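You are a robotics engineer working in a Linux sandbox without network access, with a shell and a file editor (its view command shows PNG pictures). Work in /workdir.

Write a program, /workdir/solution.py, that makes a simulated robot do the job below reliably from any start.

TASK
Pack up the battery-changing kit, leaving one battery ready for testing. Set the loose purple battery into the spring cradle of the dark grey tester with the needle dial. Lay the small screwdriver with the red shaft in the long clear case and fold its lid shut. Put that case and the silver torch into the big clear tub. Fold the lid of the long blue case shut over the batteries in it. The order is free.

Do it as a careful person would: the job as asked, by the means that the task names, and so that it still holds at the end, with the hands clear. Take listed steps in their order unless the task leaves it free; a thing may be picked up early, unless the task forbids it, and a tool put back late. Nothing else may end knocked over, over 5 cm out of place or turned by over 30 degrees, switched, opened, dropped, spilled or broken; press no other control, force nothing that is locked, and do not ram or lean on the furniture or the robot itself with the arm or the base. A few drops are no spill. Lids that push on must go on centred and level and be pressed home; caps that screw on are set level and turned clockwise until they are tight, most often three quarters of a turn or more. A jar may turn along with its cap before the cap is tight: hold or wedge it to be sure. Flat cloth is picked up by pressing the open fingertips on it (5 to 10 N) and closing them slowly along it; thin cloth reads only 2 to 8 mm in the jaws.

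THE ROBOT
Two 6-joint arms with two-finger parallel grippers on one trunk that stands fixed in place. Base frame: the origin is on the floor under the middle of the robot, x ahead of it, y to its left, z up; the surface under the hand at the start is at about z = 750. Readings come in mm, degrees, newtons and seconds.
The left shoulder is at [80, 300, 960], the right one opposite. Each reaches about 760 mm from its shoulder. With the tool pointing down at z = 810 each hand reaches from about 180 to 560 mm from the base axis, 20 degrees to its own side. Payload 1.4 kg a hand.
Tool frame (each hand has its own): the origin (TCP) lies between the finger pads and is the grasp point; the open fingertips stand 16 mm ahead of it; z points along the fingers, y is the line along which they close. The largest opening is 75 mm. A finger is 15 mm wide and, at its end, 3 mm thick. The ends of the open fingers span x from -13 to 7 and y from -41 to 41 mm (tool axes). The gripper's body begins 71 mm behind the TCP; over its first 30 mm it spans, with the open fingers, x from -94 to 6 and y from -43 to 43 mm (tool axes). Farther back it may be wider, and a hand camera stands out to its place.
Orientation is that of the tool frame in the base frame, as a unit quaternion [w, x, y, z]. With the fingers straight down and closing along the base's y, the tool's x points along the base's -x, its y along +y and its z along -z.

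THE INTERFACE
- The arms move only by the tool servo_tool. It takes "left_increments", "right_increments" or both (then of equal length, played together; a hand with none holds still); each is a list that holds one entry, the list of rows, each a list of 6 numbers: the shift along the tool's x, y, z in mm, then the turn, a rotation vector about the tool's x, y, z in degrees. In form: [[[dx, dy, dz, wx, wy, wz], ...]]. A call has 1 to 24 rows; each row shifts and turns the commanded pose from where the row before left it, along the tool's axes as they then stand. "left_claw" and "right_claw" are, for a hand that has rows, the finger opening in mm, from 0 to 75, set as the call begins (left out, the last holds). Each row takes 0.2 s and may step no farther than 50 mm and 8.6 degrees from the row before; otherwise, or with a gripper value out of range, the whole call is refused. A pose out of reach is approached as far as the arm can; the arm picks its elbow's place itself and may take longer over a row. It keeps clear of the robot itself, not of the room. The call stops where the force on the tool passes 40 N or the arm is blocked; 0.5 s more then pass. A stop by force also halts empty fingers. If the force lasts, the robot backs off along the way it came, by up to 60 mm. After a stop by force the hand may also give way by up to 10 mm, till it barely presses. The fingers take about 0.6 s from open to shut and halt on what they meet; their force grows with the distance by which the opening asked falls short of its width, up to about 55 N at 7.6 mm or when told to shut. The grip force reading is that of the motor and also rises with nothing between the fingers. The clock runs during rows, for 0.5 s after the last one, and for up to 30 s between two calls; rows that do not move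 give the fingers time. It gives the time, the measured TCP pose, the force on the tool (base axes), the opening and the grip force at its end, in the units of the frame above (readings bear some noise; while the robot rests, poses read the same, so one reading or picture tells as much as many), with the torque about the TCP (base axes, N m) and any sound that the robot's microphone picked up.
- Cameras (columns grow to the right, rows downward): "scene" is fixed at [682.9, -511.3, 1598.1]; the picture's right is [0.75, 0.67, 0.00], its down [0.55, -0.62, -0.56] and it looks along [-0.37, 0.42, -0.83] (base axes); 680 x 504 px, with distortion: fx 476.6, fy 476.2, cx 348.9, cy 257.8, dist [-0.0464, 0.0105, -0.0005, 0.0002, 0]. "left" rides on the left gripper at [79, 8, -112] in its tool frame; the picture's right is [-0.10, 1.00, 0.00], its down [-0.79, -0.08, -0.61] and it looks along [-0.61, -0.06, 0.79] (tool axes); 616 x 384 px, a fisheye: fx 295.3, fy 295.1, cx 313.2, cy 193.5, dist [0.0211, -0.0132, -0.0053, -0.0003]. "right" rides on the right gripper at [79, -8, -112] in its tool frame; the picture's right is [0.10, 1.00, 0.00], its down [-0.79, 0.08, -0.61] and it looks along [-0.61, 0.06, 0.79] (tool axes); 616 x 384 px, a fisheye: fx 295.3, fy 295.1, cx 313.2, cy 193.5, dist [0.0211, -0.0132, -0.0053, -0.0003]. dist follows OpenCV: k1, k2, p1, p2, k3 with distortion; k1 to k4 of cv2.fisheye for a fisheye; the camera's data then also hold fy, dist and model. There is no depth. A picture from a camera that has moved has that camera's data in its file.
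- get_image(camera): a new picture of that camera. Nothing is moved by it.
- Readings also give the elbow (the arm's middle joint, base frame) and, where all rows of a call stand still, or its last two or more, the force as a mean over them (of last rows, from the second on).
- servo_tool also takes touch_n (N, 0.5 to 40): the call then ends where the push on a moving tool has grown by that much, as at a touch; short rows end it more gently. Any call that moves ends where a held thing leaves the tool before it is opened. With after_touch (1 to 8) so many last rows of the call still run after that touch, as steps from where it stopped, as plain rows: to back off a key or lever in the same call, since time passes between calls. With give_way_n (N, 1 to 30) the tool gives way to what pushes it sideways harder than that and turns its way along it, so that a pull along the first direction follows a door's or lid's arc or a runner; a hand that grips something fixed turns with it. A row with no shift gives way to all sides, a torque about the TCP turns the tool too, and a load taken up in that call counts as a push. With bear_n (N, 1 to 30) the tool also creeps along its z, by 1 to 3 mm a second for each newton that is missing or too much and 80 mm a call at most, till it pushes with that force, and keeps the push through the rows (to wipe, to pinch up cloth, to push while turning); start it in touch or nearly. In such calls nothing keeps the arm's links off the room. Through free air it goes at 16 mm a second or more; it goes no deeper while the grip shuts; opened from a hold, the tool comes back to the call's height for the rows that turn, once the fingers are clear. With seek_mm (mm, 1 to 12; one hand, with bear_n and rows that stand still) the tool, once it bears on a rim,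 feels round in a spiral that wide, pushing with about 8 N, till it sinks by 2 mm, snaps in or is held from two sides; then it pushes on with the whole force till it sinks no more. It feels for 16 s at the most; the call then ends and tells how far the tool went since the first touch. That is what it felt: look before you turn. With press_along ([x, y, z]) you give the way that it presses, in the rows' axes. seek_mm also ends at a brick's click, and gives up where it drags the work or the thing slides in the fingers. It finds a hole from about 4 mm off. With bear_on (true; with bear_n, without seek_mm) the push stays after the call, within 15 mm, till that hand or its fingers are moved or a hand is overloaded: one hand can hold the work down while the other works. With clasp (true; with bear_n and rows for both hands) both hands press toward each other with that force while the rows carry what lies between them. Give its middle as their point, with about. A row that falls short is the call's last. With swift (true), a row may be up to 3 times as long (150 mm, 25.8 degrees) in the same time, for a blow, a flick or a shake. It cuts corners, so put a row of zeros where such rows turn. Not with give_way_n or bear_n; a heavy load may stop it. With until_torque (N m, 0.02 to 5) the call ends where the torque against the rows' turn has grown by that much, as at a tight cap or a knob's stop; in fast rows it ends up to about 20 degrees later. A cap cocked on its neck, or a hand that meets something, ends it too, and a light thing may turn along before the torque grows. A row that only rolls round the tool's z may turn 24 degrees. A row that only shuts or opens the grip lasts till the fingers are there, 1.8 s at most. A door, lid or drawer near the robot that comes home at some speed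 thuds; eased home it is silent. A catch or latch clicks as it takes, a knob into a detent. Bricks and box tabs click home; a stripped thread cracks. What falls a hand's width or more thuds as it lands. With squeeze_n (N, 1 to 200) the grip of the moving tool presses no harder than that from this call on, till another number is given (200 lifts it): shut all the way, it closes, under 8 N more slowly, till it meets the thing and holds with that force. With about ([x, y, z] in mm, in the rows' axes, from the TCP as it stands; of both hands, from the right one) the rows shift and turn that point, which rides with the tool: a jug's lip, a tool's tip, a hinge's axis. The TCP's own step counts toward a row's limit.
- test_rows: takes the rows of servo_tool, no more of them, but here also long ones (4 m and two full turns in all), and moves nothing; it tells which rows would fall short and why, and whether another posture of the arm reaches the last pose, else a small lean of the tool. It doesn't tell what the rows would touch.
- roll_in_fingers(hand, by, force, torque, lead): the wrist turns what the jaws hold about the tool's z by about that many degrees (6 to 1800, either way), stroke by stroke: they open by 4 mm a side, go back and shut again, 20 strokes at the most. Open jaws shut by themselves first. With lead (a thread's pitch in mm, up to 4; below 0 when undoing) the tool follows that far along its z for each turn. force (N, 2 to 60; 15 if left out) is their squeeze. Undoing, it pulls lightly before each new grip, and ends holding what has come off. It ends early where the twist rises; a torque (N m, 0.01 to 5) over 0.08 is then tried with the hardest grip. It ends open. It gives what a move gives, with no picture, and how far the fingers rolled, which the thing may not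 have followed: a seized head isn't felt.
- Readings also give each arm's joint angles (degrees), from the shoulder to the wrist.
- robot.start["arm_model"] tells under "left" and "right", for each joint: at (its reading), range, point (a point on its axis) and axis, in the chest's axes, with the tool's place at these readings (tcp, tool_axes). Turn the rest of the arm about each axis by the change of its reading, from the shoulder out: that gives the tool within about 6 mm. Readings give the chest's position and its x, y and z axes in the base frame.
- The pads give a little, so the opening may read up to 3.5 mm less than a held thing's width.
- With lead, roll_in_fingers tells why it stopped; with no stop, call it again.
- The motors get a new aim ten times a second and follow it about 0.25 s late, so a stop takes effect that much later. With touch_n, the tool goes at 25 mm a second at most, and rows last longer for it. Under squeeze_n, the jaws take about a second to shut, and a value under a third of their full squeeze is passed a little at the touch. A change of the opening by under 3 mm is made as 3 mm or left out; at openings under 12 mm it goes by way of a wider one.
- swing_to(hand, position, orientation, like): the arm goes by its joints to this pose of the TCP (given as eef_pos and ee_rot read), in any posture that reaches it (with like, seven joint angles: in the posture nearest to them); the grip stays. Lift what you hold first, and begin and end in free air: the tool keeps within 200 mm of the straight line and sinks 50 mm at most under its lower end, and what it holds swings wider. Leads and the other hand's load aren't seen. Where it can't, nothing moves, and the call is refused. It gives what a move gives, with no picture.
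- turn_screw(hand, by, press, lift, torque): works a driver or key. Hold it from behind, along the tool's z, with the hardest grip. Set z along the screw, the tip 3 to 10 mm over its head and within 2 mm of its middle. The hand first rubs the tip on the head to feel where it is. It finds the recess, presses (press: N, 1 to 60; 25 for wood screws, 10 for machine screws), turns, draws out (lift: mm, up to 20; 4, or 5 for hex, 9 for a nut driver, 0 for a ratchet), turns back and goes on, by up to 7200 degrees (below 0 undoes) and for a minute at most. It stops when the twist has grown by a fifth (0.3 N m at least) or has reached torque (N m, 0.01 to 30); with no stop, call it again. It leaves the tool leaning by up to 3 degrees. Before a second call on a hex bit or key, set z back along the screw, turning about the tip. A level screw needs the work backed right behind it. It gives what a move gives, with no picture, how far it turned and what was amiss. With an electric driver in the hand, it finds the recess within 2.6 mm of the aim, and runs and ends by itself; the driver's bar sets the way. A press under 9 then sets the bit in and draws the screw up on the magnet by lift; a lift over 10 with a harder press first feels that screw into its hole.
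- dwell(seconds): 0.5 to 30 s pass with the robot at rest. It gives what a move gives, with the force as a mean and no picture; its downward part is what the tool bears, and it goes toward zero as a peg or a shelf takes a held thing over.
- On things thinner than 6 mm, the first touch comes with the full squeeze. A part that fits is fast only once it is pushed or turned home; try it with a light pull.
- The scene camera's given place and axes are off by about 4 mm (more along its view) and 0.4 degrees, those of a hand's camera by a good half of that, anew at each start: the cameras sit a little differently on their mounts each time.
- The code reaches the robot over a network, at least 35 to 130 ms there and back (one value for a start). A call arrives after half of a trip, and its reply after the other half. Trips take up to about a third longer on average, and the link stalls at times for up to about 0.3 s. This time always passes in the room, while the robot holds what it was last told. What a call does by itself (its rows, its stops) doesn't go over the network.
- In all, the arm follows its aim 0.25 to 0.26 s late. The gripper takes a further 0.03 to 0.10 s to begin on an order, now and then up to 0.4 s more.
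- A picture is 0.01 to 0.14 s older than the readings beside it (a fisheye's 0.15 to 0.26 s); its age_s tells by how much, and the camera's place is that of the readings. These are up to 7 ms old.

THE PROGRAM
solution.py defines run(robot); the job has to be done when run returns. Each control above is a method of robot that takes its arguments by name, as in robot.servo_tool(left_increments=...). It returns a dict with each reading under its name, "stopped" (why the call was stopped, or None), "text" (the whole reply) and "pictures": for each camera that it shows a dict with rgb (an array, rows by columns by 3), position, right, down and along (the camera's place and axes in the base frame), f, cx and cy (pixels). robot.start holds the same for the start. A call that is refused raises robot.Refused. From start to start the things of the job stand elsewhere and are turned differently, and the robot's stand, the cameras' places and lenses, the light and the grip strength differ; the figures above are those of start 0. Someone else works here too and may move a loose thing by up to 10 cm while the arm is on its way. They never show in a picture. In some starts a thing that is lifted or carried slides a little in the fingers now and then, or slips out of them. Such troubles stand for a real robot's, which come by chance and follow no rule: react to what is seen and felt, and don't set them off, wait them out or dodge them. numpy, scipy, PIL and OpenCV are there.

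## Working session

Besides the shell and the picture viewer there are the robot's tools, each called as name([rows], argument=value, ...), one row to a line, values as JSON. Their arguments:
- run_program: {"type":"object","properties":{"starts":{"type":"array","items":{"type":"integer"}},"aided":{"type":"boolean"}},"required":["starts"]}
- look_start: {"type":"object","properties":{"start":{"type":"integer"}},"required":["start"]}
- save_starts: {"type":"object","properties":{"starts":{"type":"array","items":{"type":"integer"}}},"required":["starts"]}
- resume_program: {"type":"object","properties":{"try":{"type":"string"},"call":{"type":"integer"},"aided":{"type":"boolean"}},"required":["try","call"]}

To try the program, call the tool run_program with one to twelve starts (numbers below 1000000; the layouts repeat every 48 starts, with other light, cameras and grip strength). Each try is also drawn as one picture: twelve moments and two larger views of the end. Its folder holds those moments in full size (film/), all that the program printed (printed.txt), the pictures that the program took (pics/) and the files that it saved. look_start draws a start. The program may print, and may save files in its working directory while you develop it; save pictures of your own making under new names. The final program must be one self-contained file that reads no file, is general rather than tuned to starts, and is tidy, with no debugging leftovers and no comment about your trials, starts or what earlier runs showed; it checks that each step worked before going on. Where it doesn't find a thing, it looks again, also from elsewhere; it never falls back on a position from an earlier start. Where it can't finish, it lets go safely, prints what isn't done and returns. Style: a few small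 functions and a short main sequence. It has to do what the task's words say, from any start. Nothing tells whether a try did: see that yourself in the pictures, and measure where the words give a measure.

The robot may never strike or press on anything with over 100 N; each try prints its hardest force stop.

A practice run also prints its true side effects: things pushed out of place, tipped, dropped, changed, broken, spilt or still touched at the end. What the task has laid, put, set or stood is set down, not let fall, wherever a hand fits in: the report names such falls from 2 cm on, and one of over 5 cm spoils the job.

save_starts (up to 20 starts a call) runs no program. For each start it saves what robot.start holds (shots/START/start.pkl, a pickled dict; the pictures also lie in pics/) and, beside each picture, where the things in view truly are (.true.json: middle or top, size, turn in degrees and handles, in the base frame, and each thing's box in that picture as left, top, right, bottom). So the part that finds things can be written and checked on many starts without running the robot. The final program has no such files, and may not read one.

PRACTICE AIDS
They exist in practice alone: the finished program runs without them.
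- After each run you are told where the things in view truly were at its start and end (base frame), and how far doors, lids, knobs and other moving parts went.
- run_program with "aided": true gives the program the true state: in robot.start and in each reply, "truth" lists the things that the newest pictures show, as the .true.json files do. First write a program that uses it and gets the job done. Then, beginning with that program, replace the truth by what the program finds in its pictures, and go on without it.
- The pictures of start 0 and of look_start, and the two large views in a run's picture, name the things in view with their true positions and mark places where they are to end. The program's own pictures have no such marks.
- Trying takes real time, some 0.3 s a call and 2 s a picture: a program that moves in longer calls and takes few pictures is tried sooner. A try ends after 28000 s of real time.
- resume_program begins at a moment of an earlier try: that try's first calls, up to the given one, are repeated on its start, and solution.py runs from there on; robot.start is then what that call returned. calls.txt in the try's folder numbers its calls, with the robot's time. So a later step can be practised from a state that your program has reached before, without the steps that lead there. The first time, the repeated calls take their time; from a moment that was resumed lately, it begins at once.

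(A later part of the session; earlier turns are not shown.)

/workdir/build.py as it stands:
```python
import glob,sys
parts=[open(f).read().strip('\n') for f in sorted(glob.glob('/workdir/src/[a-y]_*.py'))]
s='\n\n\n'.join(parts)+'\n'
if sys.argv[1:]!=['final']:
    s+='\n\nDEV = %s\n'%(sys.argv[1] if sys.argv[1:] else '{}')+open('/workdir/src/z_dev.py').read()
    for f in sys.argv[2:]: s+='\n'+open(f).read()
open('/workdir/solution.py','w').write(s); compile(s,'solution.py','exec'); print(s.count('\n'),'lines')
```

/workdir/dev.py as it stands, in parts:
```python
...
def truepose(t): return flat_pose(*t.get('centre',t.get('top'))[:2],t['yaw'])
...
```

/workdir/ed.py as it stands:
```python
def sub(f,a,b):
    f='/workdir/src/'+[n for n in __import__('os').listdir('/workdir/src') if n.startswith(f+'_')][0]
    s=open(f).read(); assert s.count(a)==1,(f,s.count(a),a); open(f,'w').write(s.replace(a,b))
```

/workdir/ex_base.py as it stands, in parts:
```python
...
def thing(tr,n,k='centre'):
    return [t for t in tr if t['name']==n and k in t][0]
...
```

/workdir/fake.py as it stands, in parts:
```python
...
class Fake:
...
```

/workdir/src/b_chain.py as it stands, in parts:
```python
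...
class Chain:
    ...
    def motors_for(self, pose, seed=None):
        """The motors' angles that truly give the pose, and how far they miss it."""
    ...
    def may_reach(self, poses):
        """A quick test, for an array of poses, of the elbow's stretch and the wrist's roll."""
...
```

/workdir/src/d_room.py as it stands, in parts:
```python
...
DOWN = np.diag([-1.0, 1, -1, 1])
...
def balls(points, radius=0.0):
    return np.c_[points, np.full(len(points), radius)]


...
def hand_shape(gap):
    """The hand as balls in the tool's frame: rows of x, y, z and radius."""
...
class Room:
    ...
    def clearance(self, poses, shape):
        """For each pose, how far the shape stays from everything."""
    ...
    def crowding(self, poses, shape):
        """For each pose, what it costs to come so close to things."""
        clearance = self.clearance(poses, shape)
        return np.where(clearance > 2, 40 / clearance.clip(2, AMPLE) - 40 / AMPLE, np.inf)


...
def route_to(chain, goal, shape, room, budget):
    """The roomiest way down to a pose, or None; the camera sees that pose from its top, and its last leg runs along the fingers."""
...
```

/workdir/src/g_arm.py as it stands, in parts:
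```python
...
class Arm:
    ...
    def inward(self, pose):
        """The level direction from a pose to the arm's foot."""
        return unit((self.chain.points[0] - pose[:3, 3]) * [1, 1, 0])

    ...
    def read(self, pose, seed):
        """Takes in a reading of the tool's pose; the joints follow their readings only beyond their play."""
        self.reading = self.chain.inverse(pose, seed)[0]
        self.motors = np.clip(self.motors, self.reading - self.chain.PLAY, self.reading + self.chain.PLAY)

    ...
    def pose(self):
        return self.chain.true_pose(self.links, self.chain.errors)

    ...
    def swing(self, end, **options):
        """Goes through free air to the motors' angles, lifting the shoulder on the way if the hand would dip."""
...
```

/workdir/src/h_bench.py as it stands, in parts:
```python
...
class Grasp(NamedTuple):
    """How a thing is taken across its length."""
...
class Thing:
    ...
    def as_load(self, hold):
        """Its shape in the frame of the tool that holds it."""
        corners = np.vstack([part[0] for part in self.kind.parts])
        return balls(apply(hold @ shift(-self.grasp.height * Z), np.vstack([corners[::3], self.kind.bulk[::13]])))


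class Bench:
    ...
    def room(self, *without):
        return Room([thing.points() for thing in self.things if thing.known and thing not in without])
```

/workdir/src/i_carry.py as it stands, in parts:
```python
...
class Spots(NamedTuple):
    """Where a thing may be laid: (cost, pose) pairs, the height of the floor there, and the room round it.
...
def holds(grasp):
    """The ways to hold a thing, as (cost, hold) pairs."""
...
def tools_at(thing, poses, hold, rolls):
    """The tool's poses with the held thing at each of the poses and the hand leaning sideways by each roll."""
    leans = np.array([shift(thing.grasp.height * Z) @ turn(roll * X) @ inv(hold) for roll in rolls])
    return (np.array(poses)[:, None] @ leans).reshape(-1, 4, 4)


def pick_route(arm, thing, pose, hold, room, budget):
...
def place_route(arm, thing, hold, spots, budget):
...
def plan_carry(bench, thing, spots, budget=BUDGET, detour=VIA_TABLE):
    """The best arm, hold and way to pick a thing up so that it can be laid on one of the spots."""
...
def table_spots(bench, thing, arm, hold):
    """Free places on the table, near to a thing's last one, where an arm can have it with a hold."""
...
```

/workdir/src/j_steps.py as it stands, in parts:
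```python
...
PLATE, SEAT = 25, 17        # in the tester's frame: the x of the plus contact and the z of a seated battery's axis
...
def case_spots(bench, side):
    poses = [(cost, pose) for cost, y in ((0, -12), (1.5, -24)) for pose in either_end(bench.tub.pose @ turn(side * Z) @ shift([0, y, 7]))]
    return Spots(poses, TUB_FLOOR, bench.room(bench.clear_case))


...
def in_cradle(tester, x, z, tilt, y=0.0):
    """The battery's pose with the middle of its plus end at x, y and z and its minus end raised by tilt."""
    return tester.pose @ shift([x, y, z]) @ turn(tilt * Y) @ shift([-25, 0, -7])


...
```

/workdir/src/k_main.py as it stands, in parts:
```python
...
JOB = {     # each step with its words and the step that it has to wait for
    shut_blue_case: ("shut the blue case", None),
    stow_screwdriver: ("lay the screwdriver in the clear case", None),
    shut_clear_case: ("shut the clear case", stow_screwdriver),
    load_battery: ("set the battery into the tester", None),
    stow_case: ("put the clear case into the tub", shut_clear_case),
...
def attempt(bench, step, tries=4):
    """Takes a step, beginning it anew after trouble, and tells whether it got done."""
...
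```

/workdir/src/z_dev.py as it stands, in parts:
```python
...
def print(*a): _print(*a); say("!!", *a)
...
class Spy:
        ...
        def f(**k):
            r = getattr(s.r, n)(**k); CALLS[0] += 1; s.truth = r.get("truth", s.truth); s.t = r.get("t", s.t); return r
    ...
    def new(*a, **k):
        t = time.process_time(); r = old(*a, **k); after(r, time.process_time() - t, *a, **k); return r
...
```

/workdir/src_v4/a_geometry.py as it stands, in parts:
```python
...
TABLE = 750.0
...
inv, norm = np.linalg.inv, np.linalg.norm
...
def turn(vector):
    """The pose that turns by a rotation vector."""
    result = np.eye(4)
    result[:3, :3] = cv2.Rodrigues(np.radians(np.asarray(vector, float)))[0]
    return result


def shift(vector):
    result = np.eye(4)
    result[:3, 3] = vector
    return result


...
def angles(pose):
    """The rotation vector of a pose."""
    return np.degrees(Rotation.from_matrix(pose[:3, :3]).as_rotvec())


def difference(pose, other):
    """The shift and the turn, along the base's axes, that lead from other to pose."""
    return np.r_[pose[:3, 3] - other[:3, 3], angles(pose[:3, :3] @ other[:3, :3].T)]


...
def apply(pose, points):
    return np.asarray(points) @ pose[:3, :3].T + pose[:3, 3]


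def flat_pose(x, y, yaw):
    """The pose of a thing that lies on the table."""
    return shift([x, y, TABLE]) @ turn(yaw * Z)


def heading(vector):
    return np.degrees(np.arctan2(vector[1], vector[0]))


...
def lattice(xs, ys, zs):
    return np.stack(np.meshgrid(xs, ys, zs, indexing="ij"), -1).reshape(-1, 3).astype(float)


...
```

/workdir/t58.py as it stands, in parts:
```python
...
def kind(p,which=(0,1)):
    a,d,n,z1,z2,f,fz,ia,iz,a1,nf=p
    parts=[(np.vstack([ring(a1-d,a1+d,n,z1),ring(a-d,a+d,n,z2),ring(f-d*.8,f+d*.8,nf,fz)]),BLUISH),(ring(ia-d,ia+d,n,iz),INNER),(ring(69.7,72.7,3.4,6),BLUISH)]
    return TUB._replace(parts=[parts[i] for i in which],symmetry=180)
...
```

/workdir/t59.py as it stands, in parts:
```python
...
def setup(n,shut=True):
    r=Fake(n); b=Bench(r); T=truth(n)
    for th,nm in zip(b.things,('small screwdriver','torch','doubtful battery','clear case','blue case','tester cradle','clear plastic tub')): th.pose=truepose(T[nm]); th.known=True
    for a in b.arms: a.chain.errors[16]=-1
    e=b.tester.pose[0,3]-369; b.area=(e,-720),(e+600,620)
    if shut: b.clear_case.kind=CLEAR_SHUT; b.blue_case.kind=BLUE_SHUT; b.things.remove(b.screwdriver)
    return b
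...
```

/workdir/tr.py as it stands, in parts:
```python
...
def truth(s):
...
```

```bash
cd /workdir && python3 build.py "dict(states=1)" && cat dev.py par.sh && time python3 t59.py 4 42 29; cat src/z_dev.py
```

```text
1805 lines
import glob,pickle,time,sys,json
for f in sorted(glob.glob('/workdir/src/[a-y]_*.py')): exec(compile(open(f).read(),f,'exec'))
from mont import mont
np.set_printoptions(precision=2,suppress=True,linewidth=200)
def bright(i,g=0.7): return np.clip(255*(i/255.)**g,0,255).astype(np.uint8)[...,::-1].copy()
def old_views(run):
    st,sc,log=pickle.load(open(run+'/log.pkl','rb'))
    ch={h:Chain(st,h) for h in ('left','right')}; V=[View(sc['pictures']['scene'])]
    for h,r,p,c in log:
        k=ch[h]; q,_=k.inverse(camera_pose(p)@inv(k.mount),np.array(r[h+'_joint angles'])[k.used]); qc,_=k.inverse(c,q)
        V.append(View(p,k,q+k.sag(q)-k.PLAY*np.tanh((qc-q)/0.1))); V[-1].q=q; V[-1].lag=qc-q
    return st,list(ch.values()),V
import geo
from tr import truth,start
def onplane(v,uv,z): return geo.onplane(v.lens,v.pose,uv,z)
def button(v,c):
    uv=v.project(np.array(c,float)); H,W=v.red.shape
    if not(10<uv[0]<W-10 and 10<uv[1]<H-10): return None
    m=((v.blue<-0.45)&(v.light>-0.5)).astype(np.uint8); n,l,s,ce=cv2.connectedComponentsWithStats(m)
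    ok=[i for i in range(1,n) if s[i,4]>6 and norm(onplane(v,ce[i],c[2])-c)<40]
    if not ok: return None
    i=max(ok,key=lambda i:-v.blue[l==i].min())
    return (onplane(v,ce[i],c[2]-1)-c)[:2]
def calibrated(run):
    st,ch,V=old_views(run); [find_fingertips(k,[v for v in V if v.chain is k][:6]) for k in ch]; C=Calibration(ch,V); return st,ch,V,C
def plane(v,F,xs,ys,z,img=None):
    P=apply(F,lattice(xs,ys,[z])).reshape(len(xs),len(ys),3)
    return sample(v.rgb if img is None else img,v.project(P))
def loadposes(f):
    V=[]
    for l,p in pickle.load(open(f,'rb')): V.append(View(l)); V[-1].pose=p
    return V
def gridded(img,xs,ys,every=5,k=1,lab=10):
    img=np.ascontiguousarray(img); o=img.copy()
    for i,x in enumerate(xs):
        if abs(x/every-round(x/every))<1e-4:
            cv2.line(o,(0,i*k),(o.shape[1],i*k),(0,255,0),1)
            if round(x)%lab==0: cv2.putText(img,'%d'%round(x),(0,i*k+4),0,0.4,(0,255,255),1); cv2.putText(o,'%d'%round(x),(0,i*k+4),0,0.4,(0,255,255),1)
    for j,y in enumerate(ys):
        if abs(y/every-round(y/every))<1e-4:
            cv2.line(o,(j*k,0),(j*k,o.shape[0]),(0,255,0),1)
            if round(y)%lab==0: cv2.putText(img,'%d'%round(y),(j*k-8,10),0,0.4,(0,255,255),1); cv2.putText(o,'%d'%round(y),(j*k-8,10),0,0.4,(0,255,255),1)
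    return cv2.addWeighted(img,0.85,o,0.15,0)
def tomo(V,F,axis,along,us,zs,ch=lambda v:np.log(v.rgb.mean(2)+5)):
    acc=0;cnt=0
    for v in V:
        P=lattice(us,along,zs).reshape(len(us),len(along),len(zs),3) if axis=='y' else lattice(along,us,zs).reshape(len(along),len(us),len(zs),3).transpose(1,0,2,3)
        g=sample(ch(v),v.project(apply(F,P)),np.nan); g=np.nanmedian(g,1).astype(np.float32)
        gz,gu=np.gradient(g.T); e=np.hypot(gu,gz)/abs(us[1]-us[0]); ok=np.isfinite(e); acc=acc+np.sqrt(np.nan_to_num(e)); cnt=cnt+ok
    a=acc/np.maximum(cnt,1); return cv2.cvtColor(np.clip((a-np.percentile(a,5))/(a.max()-np.percentile(a,5))*255,0,255).astype(np.uint8),cv2.COLOR_GRAY2BGR)
def loadviews(run,f):
    st=pickle.load(open(run+'/log.pkl','rb')); ch={h:Chain(st[0],h) for h in ('left','right')}; L=pickle.load(open(f,'rb')); V=[]
    for (l,p),h in zip(L,[None]+[e[0] for e in st[2]]): V.append(View(l,ch.get(h))); V[-1].pose=p
    return V
KINDS={'doubtful battery':BATTERY,'tester cradle':TESTER,'small screwdriver':SCREWDRIVER,'torch':TORCH,'clear plastic tub':TUB,'clear case':CLEAR_OPEN,'blue case':BLUE_OPEN}
def truepose(t): return flat_pose(*t.get('centre',t.get('top'))[:2],t['yaw'])
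def drawn(v,kind,pose,size=200,k=3,im=None):
    c=v.project(apply(pose,kind.bulk.mean(0))); P=np.vstack([v.project(apply(pose,outline(v,pose,p[0],kind.sleeved,96))) for p in kind.parts])
    lo,hi=P.min(0),P.max(0); c=(lo+hi)/2; k=size/(max(hi-lo)+16)
    M=np.array([[k,0,size/2-k*c[0]],[0,k,size/2-k*c[1]]]); im=cv2.warpAffine(bright(np.float32(v.rgb)*(0.6+0.4*v.clear[...,None])),M,(size,size),flags=cv2.INTER_CUBIC)
    for p in P@M[:,:2].T+M[:,2]: cv2.circle(im,tuple(np.int32(p*16)),12,(0,255,0),-1,cv2.LINE_AA,4)
    return im
def shots(run):
    st,S=pickle.load(open(run+'/shots.pkl','rb'))
    try: ch={h:Chain(st,h) for h in ('left','right')}
    except Exception: s0=start(int(run.split('start')[1])); ch={h:Chain(s0,h) for h in ('left','right')}
    def get(i):
        s=S[i]; k=ch.get(s['side'])
        if k: k.errors=s['errors']
        v=View(s['lens'],k,s['links'],s['gap'] or 0); v.pose=s['pose']; v.shot=s; return v
    return get,S
def tile(ims,n,f='v/a.png'):
    h,w=max(i.shape[0] for i in ims),max(i.shape[1] for i in ims)
    ims=[np.pad(i,((0,h-i.shape[0]),(0,w-i.shape[1]),(0,0))) for i in ims]
    while len(ims)%n: ims.append(ims[0]*0)
    cv2.imwrite(f,np.vstack([np.hstack(ims[i:i+n]) for i in range(0,len(ims),n)]))
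export OMP_NUM_THREADS=1 OPENBLAS_NUM_THREADS=1
timeout 550 python3 $1 0 > o1.txt 2>&1 & timeout 550 python3 $1 1 > o2.txt 2>&1; wait; cat o1.txt o2.txt > o.txt; grep -v " ok " o.txt | tail -25 | cut -c1-200; grep -c " ok " o.txt
== 4 {'torch': (410, -276, 98), 'battery': (709, 162, 178), 'clear case': (431, 119, -68), 'blue case': (490, -500, -90), 'tester': (654, -13, -90), 'tub': (642, -234, 0)}
left x -23 pitch [42.  0.] 4.4 pick None place 13.8
left x -22 pitch [32.  0.] 2.6 pick None place 7.5
left x -17 pitch [  0. 179.] 0.3 pick None place 13.2
left x -18 pitch [42.  0.] 4.7 pick None place 5.4
left x -17 pitch [32.  0.] 2.8 pick None place 3.6
left x -12 pitch [  0. 179.] 0.6 pick None place 21.5
== 42 {'torch': (321, -425, 100), 'battery': (694, 57, -45), 'clear case': (544, 68, 69), 'blue case': (490, -532, -90), 'tester': (654, -45, -90), 'tub': (598, -238, 1)}
left x -23 pitch [42.  0.] 4.4 pick None place 14.3
left x -18 pitch [42.  0.] 4.7 pick None place 5.4
== 29 {'torch': (240, -24, -90), 'battery': (623, 347, -129), 'clear case': (409, 267, -3), 'blue case': (390, -234, -90), 'tester': (554, 253, -90), 'tub': (424, 26, 90)}
left x -23 pitch [42.  0.] 4.4 pick None place 13.8
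left x -22 pitch [32.  0.] 2.6 pick None place 8.4
left x -20 pitch [22.  0.] 1.2 pick None place 8.3
left x -17 pitch [11.  0.] 0.3 pick None place 8.6
left x -17 pitch [  0. 179.] 0.3 pick None place 13.2
left x -13 pitch [ -0. 179.] 0.3 pick 4.9 place None
left x -10 pitch [ -0. 177.] 1.2 pick 1.0 place None
left x -8 pitch [ -0. 173.] 2.6 pick 0.0 place None
left x -7 pitch [ -0. 168.] 4.4 pick 1.6 place None
left x -18 pitch [42.  0.] 4.7 pick None place 9.4
left x -17 pitch [32.  0.] 2.8 pick None place 7.1
left x -15 pitch [22.  0.] 1.5 pick None place 6.8
left x -12 pitch [  0. 179.] 0.6 pick None place 11.2
left x -8 pitch [ -0. 179.] 0.6 pick 4.9 place None
left x -5 pitch [ -0. 177.] 1.5 pick 1.0 place None
left x -3 pitch [ -0. 173.] 2.8 pick 0.0 place None
left x -2 pitch [ -0. 168.] 4.7 pick 2.5 place None
# ---- dev hooks
import pickle, time, traceback, os
np.set_printoptions(precision=1, suppress=True, linewidth=220)
LOG, SHOTS, CALLS = open("log.txt", "w"), [], [0]
_print = print
def say(*a): _print(*a, file=LOG, flush=True)
def print(*a): _print(*a); say("!!", *a)
def short(p): return "(%.1f %.1f %.1f)" % tuple(p[:3, 3])
class Spy:
    def __init__(s, robot): s.r, s.start, s.Refused, s.truth, s.t = robot, robot.start, robot.Refused, None, 0
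    def __getattr__(s, n):
        def f(**k):
            r = getattr(s.r, n)(**k); CALLS[0] += 1; s.truth = r.get("truth", s.truth); s.t = r.get("t", s.t); return r
        return f
def wrap(owner, name, after):
    d = owner if isinstance(owner, dict) else None
    old = d[name] if d is not None else getattr(owner, name)
    def new(*a, **k):
        t = time.process_time(); r = old(*a, **k); after(r, time.process_time() - t, *a, **k); return r
    new.__name__ = name
    if d is not None: d[name] = new
    else: setattr(owner, name, new)
def watch(truth):
    return ["%s %s" % (t["name"][:9], "%s y%s ft%s" % (t["centre"], t["yaw"], t["foot_top_z"]) if "foot_top_z" in t else t["now"] if "now" in t else "%s y%s" % (t.get("top"), t.get("yaw")))
            for t in truth or [] if t["name"] in DEV.get("watch", [])]
LAST = {}
def changes(truth):
    out = []
    for i, t in enumerate(truth or []):
        if t["name"] == "new battery" or "duster" in t["name"]: continue
        now = (t["now"],) if "now" in t else (*t.get("centre", t.get("top")), t.get("yaw", 0))
        key = t["name"], "now" in t, "centre" in t
        if key == ("clear case", False, False): continue
        if key in LAST and np.abs(np.subtract(now, LAST[key])).max() > (0.25 if "now" in t else 1.1):
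            out.append("%s>%s%s" % (t["name"].replace("doubtful ", "").replace("small ", "").replace("clear plastic ", "").replace("clear case", "case").replace(" cradle", "")[:12], ",".join("%g" % a for a in now), "/%g" % np.ptp(t["foot_top_z"]) if "foot_top_z" in t else ""))
        elif key in LAST: continue
        LAST[key] = now
    return out
TRUE = {"screwdriver": ("small screwdriver", 7), "torch": ("torch", 22), "battery": ("doubtful battery", 7), "clear case": ("clear case", 9.5)}
def in_hand(s, truth):
    if not s.held: return []
    name, z = TRUE[s.held.name]
    t = [t for t in truth or [] if t["name"] == name and "centre" in t]
    if not t: return []
    mine = s.pose @ s.hold @ shift((z - s.held.grasp.height) * Z); t = t[0]
    return ["inhand %s yaw %.0f span %.0f/%.0f" % (apply(inv(mine), t["centre"]), (t["yaw"] - heading(mine[:3, 0]) + 90) % 180 - 90, np.ptp(t["foot_top_z"]), np.ptp(apply(mine, s.held.kind.bulk)[:, 2]))]
_note = Arm.note
def note(s, reply):
    _note(s, reply)
    if hasattr(s, "aim"):
        extra = [l for l in reply["text"].splitlines() if not l.startswith(("left_", "right_", "t:", "chest", "truth")) and l.strip() and "joints allow" not in l]
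        extra += changes(reply.get("truth")) + in_hand(s, reply.get("truth"))
        p = s.pose
        say("  #%d t%.1f %s" % (CALLS[0], reply["t"], s.side[0]), short(p), "z", p[:3, 2] * 100, "F", np.array(reply[s.side + "_contact_force"]), "gap", s.gap, reply[s.side + "_gripper_force"], " | ".join(extra)[:300])
Arm.note = note
wrap(Arm, "press", lambda r, t, s, goal, force: say("   pressed", force, difference(s.pose, goal)))
wrap(Arm, "settle", lambda r, t, s, goal, **k: say("   settled", difference(s.pose, goal), "lag", (s.aim - s.motors).round(2)))
def _shot(v, t, b, arm=None):
    SHOTS.append(dict(view=v, call=CALLS[0], side=arm and arm.side, truth=b.robot.truth, gap=arm and arm.gap, held=arm and arm.held and arm.held.name, hold=arm and arm.hold,
                      things={x.name: x.pose for x in b.things}))
    for old in SHOTS[:-1]: freeze(old, keep=True)
def freeze(d, keep=False):
    v = d.get("view")
    if v is not None:
        d.update(lens=v.lens, pose=v.pose, links=v.links, own=v.own_error, errors=v.chain and v.chain.errors.copy())
        if not keep or v.grain is not None or len(SHOTS) > 12: d.pop("view")
wrap(Bench, "picture", _shot)
wrap(Bench, "overlook", lambda v, t, b: say("   scene %d" % (len(SHOTS) - 1)))
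wrap(Bench, "look", lambda v, t, b, arm=None: say("   look %d (#%d) own" % (len(SHOTS) - 1, CALLS[0]), v.own_error.round(2).tolist(), "matches", sum(len(m) for k, m in b.calibration.matches.items() if v in k), "%.1fs" % t, *changes(b.robot.truth)))
wrap(globals(), "search", lambda r, t, kind, views, area, base, hints=(), freedoms=None: say("   search", [n for n, k in globals().items() if k is kind][:1], short(r.pose), "yaw %.1f agree %.2f" % (heading(r.pose[:3, 0]), r.agreement), "moved", difference(r.pose, hints[0])[[0, 1, 5]] if len(hints) else "", "%.1fs" % t))
def _true_off(b):
    T={t["name"]:t for t in b.robot.truth or []}
    if "doubtful battery" not in T or "tester cradle" not in T: return ""
    c=T["tester cradle"]; t=T["doubtful battery"]
    return "TRUE %s yaw %g span %g" % (apply(inv(flat_pose(*c["top"][:2],c["yaw"])),t["centre"])-[0,0,17], t["yaw"]-c["yaw"], np.ptp(t["foot_top_z"]))
wrap(globals(), "inspect_cradle", lambda r, t, b: say("   OFF", *off_seat(b), _true_off(b)))
wrap(globals(), "meet_plate", lambda r, t, b, *a: say("   PLATE at", r, _true_off(b)))
wrap(globals(), "let_go", lambda r, t, arm, base: base > TABLE + 9 and say("   LET GO", _true_off(arm)))
def _route(r): return "NONE" if not r else "cost %.1f" % r.cost + ("" if r.goal is None else " goal " + short(r.goal) + " x %s z %s" % (r.goal[:3, 0] * 100, r.goal[:3, 2] * 100))
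_approach = approach
def approach(bench, arm, thing, route, *a, **k):
    say(" approach", arm.side, thing and thing.name, "holding", arm.held and arm.held.name, _route(route)); return _approach(bench, arm, thing, route, *a, **k)
def save_state(bench, name):
    robot = bench.robot; C = bench.calibration
    ix = {v: i for i, v in enumerate(C.views)}
    state = dict(call=CALLS[0], chains=[vars(a.chain) for a in bench.arms],
                 arms=[dict(aim=a.aim, way_out=a.way_out, held=a.held and a.held.name, hold=a.hold) for a in bench.arms],
                 views=[(v.lens, v.chain and C.chains.index(v.chain), v.links, v.own_error, v.pose, np.packbits(v.clear > 0)) for v in C.views], n=len(C.survey),
                 matches={(ix[a], ix[b]): m for (a, b), m in C.matches.items()}, area=bench.area, pulled=bench.tub_pulled, contents=[t.name for t in bench.tub.contents], at_work=bench.at_work and bench.at_work.side,
                 things={t.name: (t.pose, t.known, [n for n, k in globals().items() if k is t.kind][0]) for t in bench.things})
    pickle.dump(state, open("state_%s.pkl" % name, "wb")); say("== state", name, "at call", CALLS[0])
def load_state(robot, path):
    st = pickle.load(open(path, "rb")); CALLS[0] = st["call"]
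    bench = Bench.__new__(Bench); _init = Chain.__init__
    chains = dict(zip(("left", "right"), st["chains"]))
    Chain.__init__ = lambda s, start, side: vars(s).update(chains[side])
    bench.__init__(robot); Chain.__init__ = _init
    bench.things = [t for t in bench.things if t.name in st["things"]]
    for t in bench.things: t.pose, t.known, k = st["things"][t.name]; t.kind = globals()[k]; t.known = bool(t.known)
    for a, d in zip(bench.arms, st["arms"]):
        a.aim, a.way_out = d["aim"], d["way_out"]; a.take(next((t for t in bench.things if t.name == d["held"]), None), d["hold"])
    C = bench.calibration = Calibration.__new__(Calibration); C.chains = [a.chain for a in bench.arms]; C.views = []
    for lens, c, links, own, pose, clear in st["views"]:
        v = View(lens); v.chain, v.links, v.own_error, v.pose = None if c is None else C.chains[c], links, own, pose
        v.clear = np.uint8(np.unpackbits(clear)[:v.red.size].reshape(v.red.shape)); map_grain(v); C.views.append(v)
    C.survey = C.views[:st["n"]]; C.matches = {(C.views[i], C.views[j]): m for (i, j), m in st["matches"].items()}
    bench.tub_pulled = st.get("pulled", np.zeros(3)); bench.tub.contents = [t for t in bench.things if t.name in st.get("contents", [])]
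    bench.area = st["area"]; bench.at_work = next((a for a in bench.arms if a.side == st["at_work"]), None)
    return bench
_attempt = attempt
def attempt(bench, step, *a, **k):
    if DEV.get("states"): save_state(bench, step.__name__)
    say("==", step.__name__, "t", bench.robot.t, "call", CALLS[0]); return _attempt(bench, step, *a, **k)
_run = run
def run(robot):
    robot = Spy(robot)
    try:
        if DEV.get("steps"):
            if DEV.get("resume"): bench = load_state(robot, DEV["resume"])
            else: bench = Bench(robot); bench.survey()
            for name in DEV["steps"]: attempt(bench, globals()[name], DEV.get("tries", 2))
        else: _run(robot)
    except Exception: print(traceback.format_exc())
    finally:
        for d in SHOTS: freeze(d)
        pickle.dump((robot.start, SHOTS), open("shots.pkl", "wb")); say("end t", robot.t, "cpu", time.process_time(), "MB", __import__("resource").getrusage(0).ru_maxrss // 1024)
real	0m1.267s
user	0m1.404s
sys	0m0.052s
```

```bash
cd /workdir && cat ed.py && cat > e9.py <<'EOF'
from ed import sub
sub('i','''    sequel is a pose that the thing is to be brought to from there, and rolls are the
    (cost, angle) pairs by which the hand has to lean sideways.
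    """''','''    sequel is a pose that the thing is to be brought to from there, rolls are the (cost, angle)
    pairs by which the hand has to lean sideways, and it has to grip behind the station.
    """''')
sub('i','''    rolls: tuple = ()
''','''    rolls: tuple = ()
    station: float = np.inf
''')
sub('i','''    shallow = (goals - wanted)[:, 2, 3] / abs(16 - thing.grasp.depth)
''','''    shallow = (goals - wanted)[:, 2, 3] / abs(apply(inv(hold), [[5, 0, 16], [-5, 0, 16]])[:, 2].min())
''')
sub('i','''    hand, load = hand_shape(thing.grasp.release), thing.as_load(hold)
''','''    if apply(inv(hold), thing.grasp.depth * Z)[0] > spots.station:
        return None
    hand, load = hand_shape(thing.grasp.release), thing.as_load(hold)
''')
sub('i','''    """Free places on the table, near to a thing's last one, where an arm can have it with a hold."""
    room, (edge, _), shape = bench.room(thing), bench.area[0], balls(thing.kind.bulk[::7], 10)
    poses = np.array([flat_pose(*where) for where in lattice(edge + np.arange(60, 400, 40), np.arange(-320, 330, 40), np.arange(0, 360, 20))])
    poses = poses[arm.chain.may_reach(shift(-25 * arm.inward(thing.pose)) @ tools_at(thing, poses, hold, [0]))]
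    costs = room.crowding(poses, shape) + [norm(difference(pose, thing.pose) / [150, 150, 150, 90, 90, 90]) for pose in poses]
    return Spots([(costs[i], poses[i]) for i in np.argsort(costs)[:40]], TABLE, room)
''','''    """For each way that a thing may point, the nearest free places on the table where an arm can have it with a hold."""
    room, (edge, _), shape, spots = bench.room(thing), bench.area[0], balls(thing.kind.bulk[::7], 10), []
    for yaw in range(0, 360, 20):
        poses = np.array([flat_pose(*where) for where in lattice(edge + np.arange(60, 400, 40), np.arange(-400, 410, 40), [yaw])])
        costs = room.crowding(poses, shape) + [norm(difference(pose, thing.pose) / [150, 150, 150, 90, 90, 90]) for pose in poses]
        costs[~arm.chain.may_reach(shift(-25 * arm.inward(thing.pose)) @ tools_at(thing, poses, hold, [0]))] = np.inf
        spots += [(costs[i], poses[i]) for i in np.argsort(costs)[:8]]
    return Spots(spots, TABLE, room)
''')
sub('j','''((0, 42), (2, 36)))''','''((0, 42), (2, 36)), station=-6)''')
sub('h','''Grasp((-15, -10), 7, 12.5''','''Grasp((-15, -10, 0, 12), 7, 12.5''')
EOF
python3 e9.py && python3 fake.py - 4 42 29 && bash par.sh fake.py; cut -c1-150 o.txt | sort -n | head -60
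```

```text
def sub(f,a,b):
    f='/workdir/src/'+[n for n in __import__('os').listdir('/workdir/src') if n.startswith(f+'_')][0]
    s=open(f).read(); assert s.count(a)==1,(f,s.count(a),a); open(f,'w').write(s.replace(a,b))
4 ok 0 screw:r 0 3 0 batte:l 0 1 batte:l 0 4 11 clear:l 0 0 clear:r 0 5 torch:r 0 6 sim 36+222 calls 125 cpu 15.2
stow_case: neither hand can take the clear case to its place
42 [True, True, True, True, False, True, True] 1 screw:r 0 10 0 batte:l 18 5 13 torch:r 0 4 sim 36+146 calls 88 cpu 8.1
29 ok 0 screw:l 0 3 0 batte:l 1 0 batte:l 0 7 3 clear:l 0 2 torch:l 1 1 sim 38+177 calls 108 cpu 5.9
stow_case: neither hand can take the clear case to its place
42 [True, True, True, True, False, True, True] 1 screw:r 0 10 0 batte:l 18 5 13 torch:r 0 4 sim 36+146 calls 88 cpu 8.2
47
0 ok 0 screw:l 0 3 0 batte:l 1 0 batte:l 0 3 5 clear:l 0 0 clear:r 0 2 torch:r 0 1 sim 36+213 calls 127 cpu 7.4
stow_case: neither hand can take the clear case to its place
1 ok 0 screw:l 0 3 0 batte:l 0 3 3 clear:l 0 2 torch:r 2 1 sim 38+160 calls 98 cpu 2.9
2 ok 0 screw:l 0 3 0 batte:l 1 0 batte:l 0 3 7 clear:l 0 0 clear:r 0 8 torch:r 0 1 sim 36+219 calls 125 cpu 8.2
3 ok 0 screw:l 0 3 0 batte:l 0 0 batte:l 0 5 4 clear:l 0 0 clear:r 0 2 torch:r 0 1 sim 36+210 calls 123 cpu 5.0
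4 ok 0 screw:r 0 3 0 batte:l 0 1 batte:l 0 4 11 clear:l 0 0 clear:r 0 5 torch:r 0 6 sim 36+222 calls 125 cpu 15.5
5 ok 0 screw:l 0 3 0 batte:l 1 3 4 clear:l 0 13 torch:l 0 2 sim 38+153 calls 96 cpu 4.0
6 ok 0 screw:l 0 3 0 batte:l 1 0 batte:l 0 8 4 clear:l 0 0 clear:r 0 2 torch:r 0 1 sim 37+211 calls 125 cpu 7.0
7 ok 0 screw:l 0 3 0 batte:l 0 0 batte:l 0 6 3 clear:l 0 7 torch:r 0 3 sim 37+192 calls 113 cpu 8.2
8 ok 0 screw:l 8 0 screw:l 0 3 1 batte:l 5 3 3 clear:l 0 5 torch:r 6 1 sim 38+183 calls 110 cpu 8.1
9 ok 0 screw:l 0 3 0 batte:l 0 3 3 clear:l 0 2 torch:l 1 1 sim 38+163 calls 101 cpu 3.0
10 ok 0 screw:l 0 3 0 batte:l 0 0 batte:l 0 3 7 clear:l 0 0 clear:r 0 2 torch:r 2 4 sim 36+210 calls 123 cpu 8.3
11 ok 0 screw:l 0 3 2 batte:l 0 6 5 clear:l 0 0 clear:r 0 2 torch:r 0 1 sim 36+192 calls 113 cpu 5.3
12 ok 0 screw:l 0 3 0 batte:l 0 4 3 clear:l 0 5 torch:r 1 3 sim 36+161 calls 99 cpu 4.1
13 ok 0 screw:l 0 3 0 batte:l 0 4 4 clear:l 0 0 clear:r 0 2 torch:r 0 1 sim 36+183 calls 110 cpu 4.0
14 ok 0 screw:l 0 3 1 batte:l 0 4 4 clear:l 0 0 clear:r 0 2 torch:r 0 1 sim 36+188 calls 112 cpu 5.5
15 ok 0 screw:l 0 3 0 batte:l 0 5 3 clear:l 0 0 clear:r 0 2 torch:r 0 1 sim 36+188 calls 111 cpu 4.2
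16 ok 0 screw:l 2 3 0 batte:l 0 0 batte:l 0 3 4 clear:l 0 7 torch:r 1 2 sim 37+195 calls 113 cpu 7.1
17 ok 0 screw:l 0 3 1 batte:l 0 7 4 clear:l 0 0 clear:r 0 2 torch:r 0 1 sim 36+183 calls 110 cpu 3.7
18 ok 0 screw:l 1 3 0 batte:l 0 3 4 clear:l 0 0 clear:r 0 2 torch:r 0 3 sim 36+184 calls 111 cpu 5.0
19 ok 0 screw:l 2 5 0 batte:l 0 0 batte:l 0 4 3 clear:l 7 2 torch:l 1 1 sim 37+176 calls 108 cpu 4.1
20 ok 0 screw:l 0 3 0 batte:l 11 0 batte:l 0 3 4 clear:l 0 0 clear:r 0 10 torch:r 0 12 sim 36+215 calls 124 cpu 11.5
21 ok 0 screw:l 0 3 0 batte:l 0 0 batte:l 0 3 3 clear:l 0 6 torch:r 3 4 sim 36+188 calls 112 cpu 7.4
22 ok 0 screw:l 1 3 0 batte:l 0 0 batte:l 0 3 5 clear:r 0 2 torch:r 1 1 sim 36+190 calls 112 cpu 3.3
23 ok 0 screw:l 0 3 0 batte:l 3 0 batte:l 0 3 4 clear:l 0 8 torch:r 1 3 sim 36+182 calls 110 cpu 7.7
24 ok 0 screw:l 0 3 0 batte:l 1 0 batte:l 0 4 4 clear:r 0 5 torch:r 0 1 sim 36+188 calls 113 cpu 5.0
25 ok 0 screw:l 1 3 3 batte:l 1 0 batte:l 0 4 4 clear:r 4 5 torch:r 1 1 sim 36+178 calls 110 cpu 5.4
26 ok 0 screw:l 0 3 0 batte:l 1 0 batte:l 0 3 3 clear:l 0 0 clear:r 0 2 torch:r 0 3 sim 37+211 calls 123 cpu 7.3
27 ok 0 screw:l 2 3 0 batte:l 0 0 batte:l 0 4 3 clear:r 0 5 torch:r 0 1 sim 36+186 calls 112 cpu 4.8
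28 ok 0 screw:l 0 3 0 batte:l 0 5 4 clear:l 0 0 clear:r 0 2 torch:r 0 1 sim 37+193 calls 112 cpu 3.7
29 ok 0 screw:l 0 3 0 batte:l 1 0 batte:l 0 7 3 clear:l 0 2 torch:l 1 1 sim 38+177 calls 108 cpu 5.4
30 ok 0 screw:l 0 3 0 batte:l 1 0 batte:l 0 4 4 clear:l 0 0 clear:r 0 2 torch:r 0 1 sim 36+214 calls 126 cpu 8.1
31 ok 0 screw:l 0 3 0 batte:l 1 0 batte:l 0 3 3 clear:l 0 0 clear:r 0 7 torch:r 0 5 sim 38+214 calls 124 cpu 9.7
32 ok 0 screw:r 2 3 0 batte:l 0 3 3 clear:l 0 0 clear:r 0 4 torch:r 0 3 sim 36+188 calls 113 cpu 5.4
33 ok 0 screw:l 0 3 0 batte:l 0 0 batte:l 0 4 7 clear:l 0 0 clear:r 0 2 torch:r 0 1 sim 36+203 calls 122 cpu 5.1
34 ok 0 screw:l 0 3 0 batte:l 0 0 batte:l 0 3 3 clear:l 0 4 torch:r 0 1 sim 38+193 calls 115 cpu 4.7
35 ok 0 screw:l 0 3 0 batte:l 0 0 batte:l 0 3 3 clear:l 0 0 clear:r 0 2 torch:r 1 2 sim 37+212 calls 123 cpu 5.8
36 ok 0 screw:l 0 3 2 batte:l 5 3 4 clear:l 0 0 clear:r 0 2 torch:r 2 1 sim 36+193 calls 110 cpu 4.8
37 ok 0 screw:l 0 3 0 batte:l 5 5 4 clear:l 0 0 clear:r 0 2 torch:r 0 3 sim 37+193 calls 113 cpu 5.5
38 ok 0 screw:l 0 3 0 batte:l 5 5 7 clear:l 0 0 clear:r 0 4 torch:r 0 3 sim 36+196 calls 113 cpu 6.0
39 ok 0 screw:l 0 3 0 batte:l 0 3 4 clear:l 0 5 torch:l 0 3 sim 38+152 calls 95 cpu 4.4
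40 ok 0 screw:l 0 3 0 batte:l 1 0 batte:l 0 4 7 clear:l 1 0 clear:r 0 4 torch:r 0 3 sim 36+212 calls 124 cpu 10.9
41 ok 0 screw:l 0 3 0 batte:l 1 0 batte:l 0 4 3 clear:l 0 0 clear:r 0 2 torch:r 2 1 sim 37+218 calls 126 cpu 7.2
42 [True, True, True, True, False, True, True] 1 screw:r 0 10 0 batte:l 18 5 13 torch:r 0 4 sim 36+146 calls 88 cpu 8.2
43 ok 0 screw:l 2 3 0 batte:l 0 4 3 clear:l 0 7 torch:r 0 3 sim 36+159 calls 97 cpu 4.1
44 ok 0 screw:l 0 3 0 batte:l 0 4 3 clear:l 0 8 torch:r 0 1 sim 37+165 calls 98 cpu 3.4
45 ok 0 screw:l 2 4 0 batte:l 1 0 batte:l 0 6 4 clear:l 0 8 torch:r 0 1 sim 36+192 calls 111 cpu 9.0
46 ok 0 screw:l 0 3 0 batte:l 0 0 batte:l 0 5 3 clear:l 0 8 torch:r 0 3 sim 36+183 calls 111 cpu 7.0
47 ok 0 screw:l 0 3 0 batte:l 1 0 batte:l 0 3 4 clear:l 0 0 clear:r 0 5 torch:r 0 4 sim 37+214 calls 124 cpu 15.6
```

```bash
cd /workdir && cat > t60.py <<'EOF'
exec(open("t59.py").read().split("if __name__=='__main__':\n  for n in map")[0])
n=int(sys.argv[1]); b=setup(n); b.battery.pose=in_cradle(b.tester,PLATE,SEAT,0)
c=b.clear_case
for a in b.arms:
    for cost,h in holds(c.grasp):
        p=pick_route(a,c,c.pose,h,b.room(c),99); q=[place_route(a,c,h,case_spots(b,s),99) for s in (0,90,180,270)]
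        if p or any(q): print(a.side,'x',round(inv(h)[0,3]),'pitch',angles(h@DOWN).round()[[1,2]],'%.1f'%cost,'pick',p and round(p.cost,1),'place',[x and round(x.cost,1) for x in q])
for s in (0,90,180,270):
    plan=plan_carry(b,c,case_spots(b,s))
    print(s,plan and (plan.cost,plan.arm.side,plan.route.cost))
    if plan and plan.route.goal is None:
        sp=table_spots(b,c,plan.arm,plan.hold)
        for cost,p in sorted(sp.poses,key=lambda x:x[0])[:12]:
            pk=pick_route(plan.arm,c,p,plan.hold,sp.room,99); f=plan_carry(b,c,sp._replace(poses=[(0,p)]),99,None)
            print('   %.1f'%cost,p[:2,3],round(heading(p[:3,0])),pk and pk.cost,f and f.cost)
EOF
python3 t60.py 42 2>&1 | cut -c1-160
```

```text
right x 24 pitch [11.  0.] 0.3 pick None place [None, np.float64(1.8), None, np.float64(7.8)]
right x -24 pitch [ -0. 179.] 0.3 pick None place [None, np.float64(1.8), None, np.float64(7.8)]
right x 35 pitch [22.  0.] 1.8 pick None place [None, np.float64(5.2), None, np.float64(4.7)]
right x 40 pitch [ -0. 179.] 0.9 pick None place [np.float64(19.5), None, None, None]
right x -40 pitch [11.  0.] 0.9 pick None place [np.float64(15.5), None, None, None]
right x -35 pitch [ -0. 177.] 1.8 pick None place [None, np.float64(4.7), None, np.float64(5.1)]
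0 (np.float64(25.39545441675583), 'right', 9)
   0.5 [505.   0.] 60 0.02 None
   0.6 [465.  40.] 60 0.02 None
   0.6 [465.  40.] 80 0.02 None
   0.6 [505.   0.] 40 0.02 None
   0.6 [465.  40.] 40 0.0 None
   0.7 [465.   0.] 60 0.0 None
   0.7 [465.   0.] 80 0.0 None
   0.8 [465.   0.] 40 0.0 None
   0.8 [465.   0.] 100 None None
   0.8 [465.  40.] 20 0.02 None
   0.8 [425.  80.] 60 0.0 None
   0.8 [425.  80.] 80 0.02 None
90 (np.float64(11.119432685274525), 'right', 9)
   0.9 [465. -40.] 60 0.02 None
   0.9 [465. -40.] 80 0.02 None
   0.9 [425.   0.] 60 0.02 None
   0.9 [425.   0.] 80 0.02 None
   1.0 [425.   0.] 40 0.02 None
   1.0 [425.   0.] 100 0.0 None
   1.1 [465.   0.] 140 0.02 None
   1.1 [425.   0.] 20 0.02 None
   1.1 [425.   0.] 120 0.0 None
   1.1 [425. -40.] 60 0.0 None
   1.1 [425. -40.] 80 0.0 None
   1.1 [385.  40.] 60 0.02 None
180 None
270 (np.float64(15.482377787650742), 'right', 9)
   0.7 [465.   0.] 60 0.0 None
   0.7 [465.   0.] 80 0.02 None
   0.8 [465.   0.] 40 0.0 None
   0.8 [465.   0.] 100 0.23348000756200712 None
   0.8 [425.  40.] 60 0.0 None
   0.8 [425.  40.] 80 0.0 None
   0.8 [505. -40.] 40 0.18771596917001518 None
   0.9 [425.  40.] 40 0.0 None
   0.9 [465.   0.] 20 0.0 None
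   0.9 [425.  40.] 100 0.02 None
   0.9 [465.   0.] 120 0.8007334532406363 None
   0.9 [465. -40.] 60 0.0 None
```

```bash
cd /workdir && cat > t61.py <<'EOF'
exec(open("t59.py").read().split("if __name__=='__main__':\n  for n in map")[0])
n=int(sys.argv[1]); b=setup(n); b.battery.pose=in_cradle(b.tester,PLATE,SEAT,0)
c=b.clear_case; room=b.room(c)
for a in b.arms:
    for cost,h in holds(c.grasp):
      for roll in (0,-6,6):
        g=tools_at(c,[c.pose],h,[roll])
        if a.chain.may_reach(g)[0]:
            m,miss=a.chain.motors_for(g[0]); r=route_to(a.chain,g[0],hand_shape(75),room,99)
            print(a.side,roll,'x',round(inv(h)[0,3]),'pitch',angles(h@DOWN).round()[[1,2]],m.round(),round(miss,1),room.clearance(g,hand_shape(75)),r and r.cost)
EOF
python3 t61.py 42 2>&1 | cut -c1-160; diff <(grep -n "clear_case = " src_v4/h_bench.py) <(grep -n "clear_case = " src/h_bench.py)
```

```text
left -6 x 24 pitch [11.  0.] [ 22.  67.  48.  59. 101.  91.] 0.0 [41.74] 0.02
left -6 x 26 pitch [0. 0.] [18. 68. 48. 58. 89. 87.] 0.0 [43.01] 0.02
left -6 x 28 pitch [-11.   0.] [14. 71. 44. 60. 78. 83.] 0.0 [31.87] 0.02
left -6 x 29 pitch [-22.   0.] [11. 77. 36. 65. 67. 80.] 0.0 [19.61] None
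left -6 x -26 pitch [  0. 180.] [ 33.  73.  37.  64.  91. -78.] 0.0 [43.01] None
left -6 x -24 pitch [ -0. 179.] [ 30.  68.  45.  59.  79. -81.] 0.0 [41.74] 0.02
left -6 x 34 pitch [32.  0.] [ 28.  71.  41.  66. 122.  98.] 0.0 [35.26] None
left -6 x 35 pitch [22.  0.] [ 24.  68.  46.  61. 112.  94.] 0.0 [38.98] 0.02
left -6 x 36 pitch [11.  0.] [ 20.  67.  48.  59. 101.  89.] 0.0 [41.74] 0.02
left -6 x 38 pitch [0. 0.] [17. 68. 47. 59. 89. 86.] 0.0 [43.01] 0.02
left -6 x 40 pitch [-11.   0.] [13. 72. 42. 61. 78. 82.] 0.0 [31.87] None
left -6 x 41 pitch [-22.   0.] [10. 79. 32. 67. 67. 78.] 0.0 [19.61] None
left -6 x 40 pitch [ -0. 179.] [ 23.  67.  48.  58.  79. -88.] 0.0 [41.74] 0.02
left -6 x 41 pitch [ -0. 177.] [ 19.  68.  47.  60.  67. -92.] 0.0 [38.98] 0.02
left -6 x 42 pitch [ -0. 173.] [ 15.  71.  43.  64.  57. -96.] 0.0 [35.26] None
left -6 x 43 pitch [ -0. 168.] [  12.   77.   33.   72.   47. -102.] 0.0 [30.51] None
left -6 x -41 pitch [22.  0.] [ 33.  75.  32.  71. 112. 102.] 0.0 [22.52] None
left -6 x -40 pitch [11.  0.] [ 29.  70.  43.  63. 101.  98.] 0.0 [39.27] None
left -6 x -38 pitch [  0. 180.] [ 35.  74.  34.  65.  91. -76.] 0.0 [43.01] None
left -6 x -36 pitch [ -0. 179.] [ 31.  69.  44.  59.  80. -80.] 0.0 [41.74] 0.04
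left -6 x -35 pitch [ -0. 177.] [ 27.  67.  48.  56.  68. -83.] 0.0 [38.98] 0.02
left -6 x -34 pitch [ -0. 173.] [ 24.  67.  49.  55.  58. -87.] 0.0 [35.26] 0.02
left -6 x -33 pitch [ -0. 168.] [ 21.  69.  48.  57.  47. -90.] 0.0 [30.51] 0.04
right 0 x 33 pitch [42.  0.] [ 35.  77.  36.  30.  67. -26.] 0.0 [32.11] None
right -6 x 33 pitch [42.  0.] [ 36.  72.  47.  21.  72. -28.] 0.0 [30.51] 0.0
right 0 x -43 pitch [42.  0.] [ 30.  58.  73.  13.  65. -31.] 0.0 [22.15] None
right -6 x -43 pitch [42.  0.] [ 31.  56.  79.   7.  69. -32.] 0.0 [24.41] 13.321679832173725
right 6 x -43 pitch [42.  0.] [ 29.  61.  67.  20.  60. -29.] 0.0 [20.58] None
right 0 x -42 pitch [32.  0.] [ 32.  65.  56.  32.  71. -32.] 0.0 [9.73] None
right -6 x -42 pitch [32.  0.] [ 34.  61.  64.  25.  76. -33.] 0.0 [15.16] 2.9554017731108067
right 6 x -42 pitch [32.  0.] [ 30.  70.  46.  41.  66. -32.] 0.0 [5.22] None
right -6 x -41 pitch [22.  0.] [ 35.  71.  41.  46.  82. -33.] 0.0 [22.52] None
```

```bash
cd /workdir && cat > e10.py <<'EOF'
from ed import sub
sub('i','''(rolls / 12) ** 2 + 12''','''5 * (rolls / rolls.max()) ** 2 + 12''')
sub('i','''if any(thing.grasp.rolls) else''','''if max(thing.grasp.rolls) > 15 else''')
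sub('h','''14, 8, 68, 75, 75, (0,), 18)''','''14, 8, 68, 75, 75, (0, 6, 12), 18)''')
EOF
python3 e10.py && bash par.sh fake.py; grep -E "^(42|4|20) " o.txt; cp -r src src_v5
cat > t62.py <<'EOF'
# fake run with one thing displaced by up to 100 mm (random), to test planning robustness
exec(open("fake.py").read().split("if __name__")[0])
def run1(n,who,d,yaw=0):
    global PICKS
    r=Fake(n); b=Bench(r); T=truth(n); PICKS=[]; t=time.time()
    for th,nm in zip(b.things,('small screwdriver','torch','doubtful battery','clear case','blue case','tester cradle','clear plastic tub')): th.pose=truepose(T[nm]); th.known=True
    for a in b.arms: a.chain.errors[16]=-1
    e=b.tester.pose[0,3]-369; b.area=(e,-720),(e+600,620)
    th=getattr(b,who); new=shift([*d,0])@th.pose@turn(yaw*Z)
    if b.room(th).clearance([new],balls(th.kind.bulk))[0]<12 or apply(new,th.kind.bulk)[:,0].min()<e+5: return False
    th.pose=new
    for a in b.arms:
        for l in [b.PARKED]: a.swing(l)
    t0=r.t; ok=[attempt(b,st,1) for st in JOB]
    print(n,'ok' if all(ok) else ok,who,np.round(d),new[:2,3].round(),' '.join(PICKS),'cpu %.1f'%(time.time()-t),flush=True); return True
if __name__=='__main__':
  if len(sys.argv)>2: run1(int(sys.argv[1]),sys.argv[2],np.array(eval(sys.argv[3])))
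  else:
    for n in range(int(sys.argv[1]),48,2):
        rng=np.random.default_rng(n+int(open('seed.txt').read()))
        while True:
            a=rng.uniform(0,2*np.pi)
            if run1(n,rng.choice(['tub','tub','torch','battery','screwdriver','clear_case','tester','blue_case']),rng.uniform(50,100)*np.array([np.cos(a),np.sin(a)]),rng.uniform(-15,15)): break
EOF
python3 t62.py 4 tub "[83,-53]"
```

```text
48
4 ok 0 screw:r 0 3 0 batte:l 0 1 batte:l 0 4 6 clear:l 0 0 clear:r 0 5 torch:r 0 6 sim 36+222 calls 125 cpu 17.1
20 ok 0 screw:l 0 3 0 batte:l 10 0 batte:l 0 3 3 clear:l 0 0 clear:r 0 10 torch:r 0 12 sim 36+215 calls 124 cpu 11.9
42 ok 1 screw:r 0 10 0 batte:l 17 5 8 clear:l 1 0 clear:r 0 2 torch:r 0 5 sim 36+191 calls 113 cpu 8.9
4 ok tub [ 83 -53] [ 725. -287.] 0 screw:r 0 3 0 batte:l 0 0 batte:r 0 5 6 DRAG80 1 clear:l 0 0 clear:r 0 5 torch:r 0 6 DRAG80 1 cpu 30.0
```

```bash
cd /workdir && nproc && python3 build.py "dict(states=1)" && echo 100 > seed.txt && (export OMP_NUM_THREADS=1 OPENBLAS_NUM_THREADS=1; nohup sh -c 'python3 t62.py 0 > d1.txt 2>&1; python3 t62.py 1 > d2.txt 2>&1' >/dev/null 2>&1 &) ; cat lg.sh bl.sh
```

```text
2
1810 lines
# compact log view: lg.sh run from to
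sed -n "${2:-1},${3:-9999}p" runs/$1/log.txt | sed -E -e 's/tester cr/T/g; s/\.0\b//g; s/ +/ /g; s/\[ /[/g; s/ lag \[[^]]*\]//; s/ own \[[^]]*\]//; s/ [0-9.]+s$//; s/\. / /g; s/\.\]/]/g' | cut -c1-${W:-210}
# battery insertion part of a log
awk '/approach .* tester holding battery/{f=1} /^== stow/{if(f)exit} f{print}' runs/$1/log.txt | sed -n "${2:-1},${3:-999}p" | grep -v -E "scene|TUB|look [0-9]" | sed -E -e 's/ \| battery test>[^|]*//; s/\.0\b//g; s/ +/ /g; s/\[ /[/g; s/ lag \[[^]]*\]//; s/ own \[[^]]*\]//; s/ [0-9.]+s$//; s/\. / /g; s/\.\]/]/g; s/ t[0-9.]+ [lr] / /; s/ z \[[^]]*\] F/ F/; s/ yaw (-?[0-9]+) span [0-9]+\/[0-9]+//; s/tester sprin/spr/; s/battery>/B>/; s/tester>/T>/; s/,760,/,/' | cut -c1-${W:-170}
```

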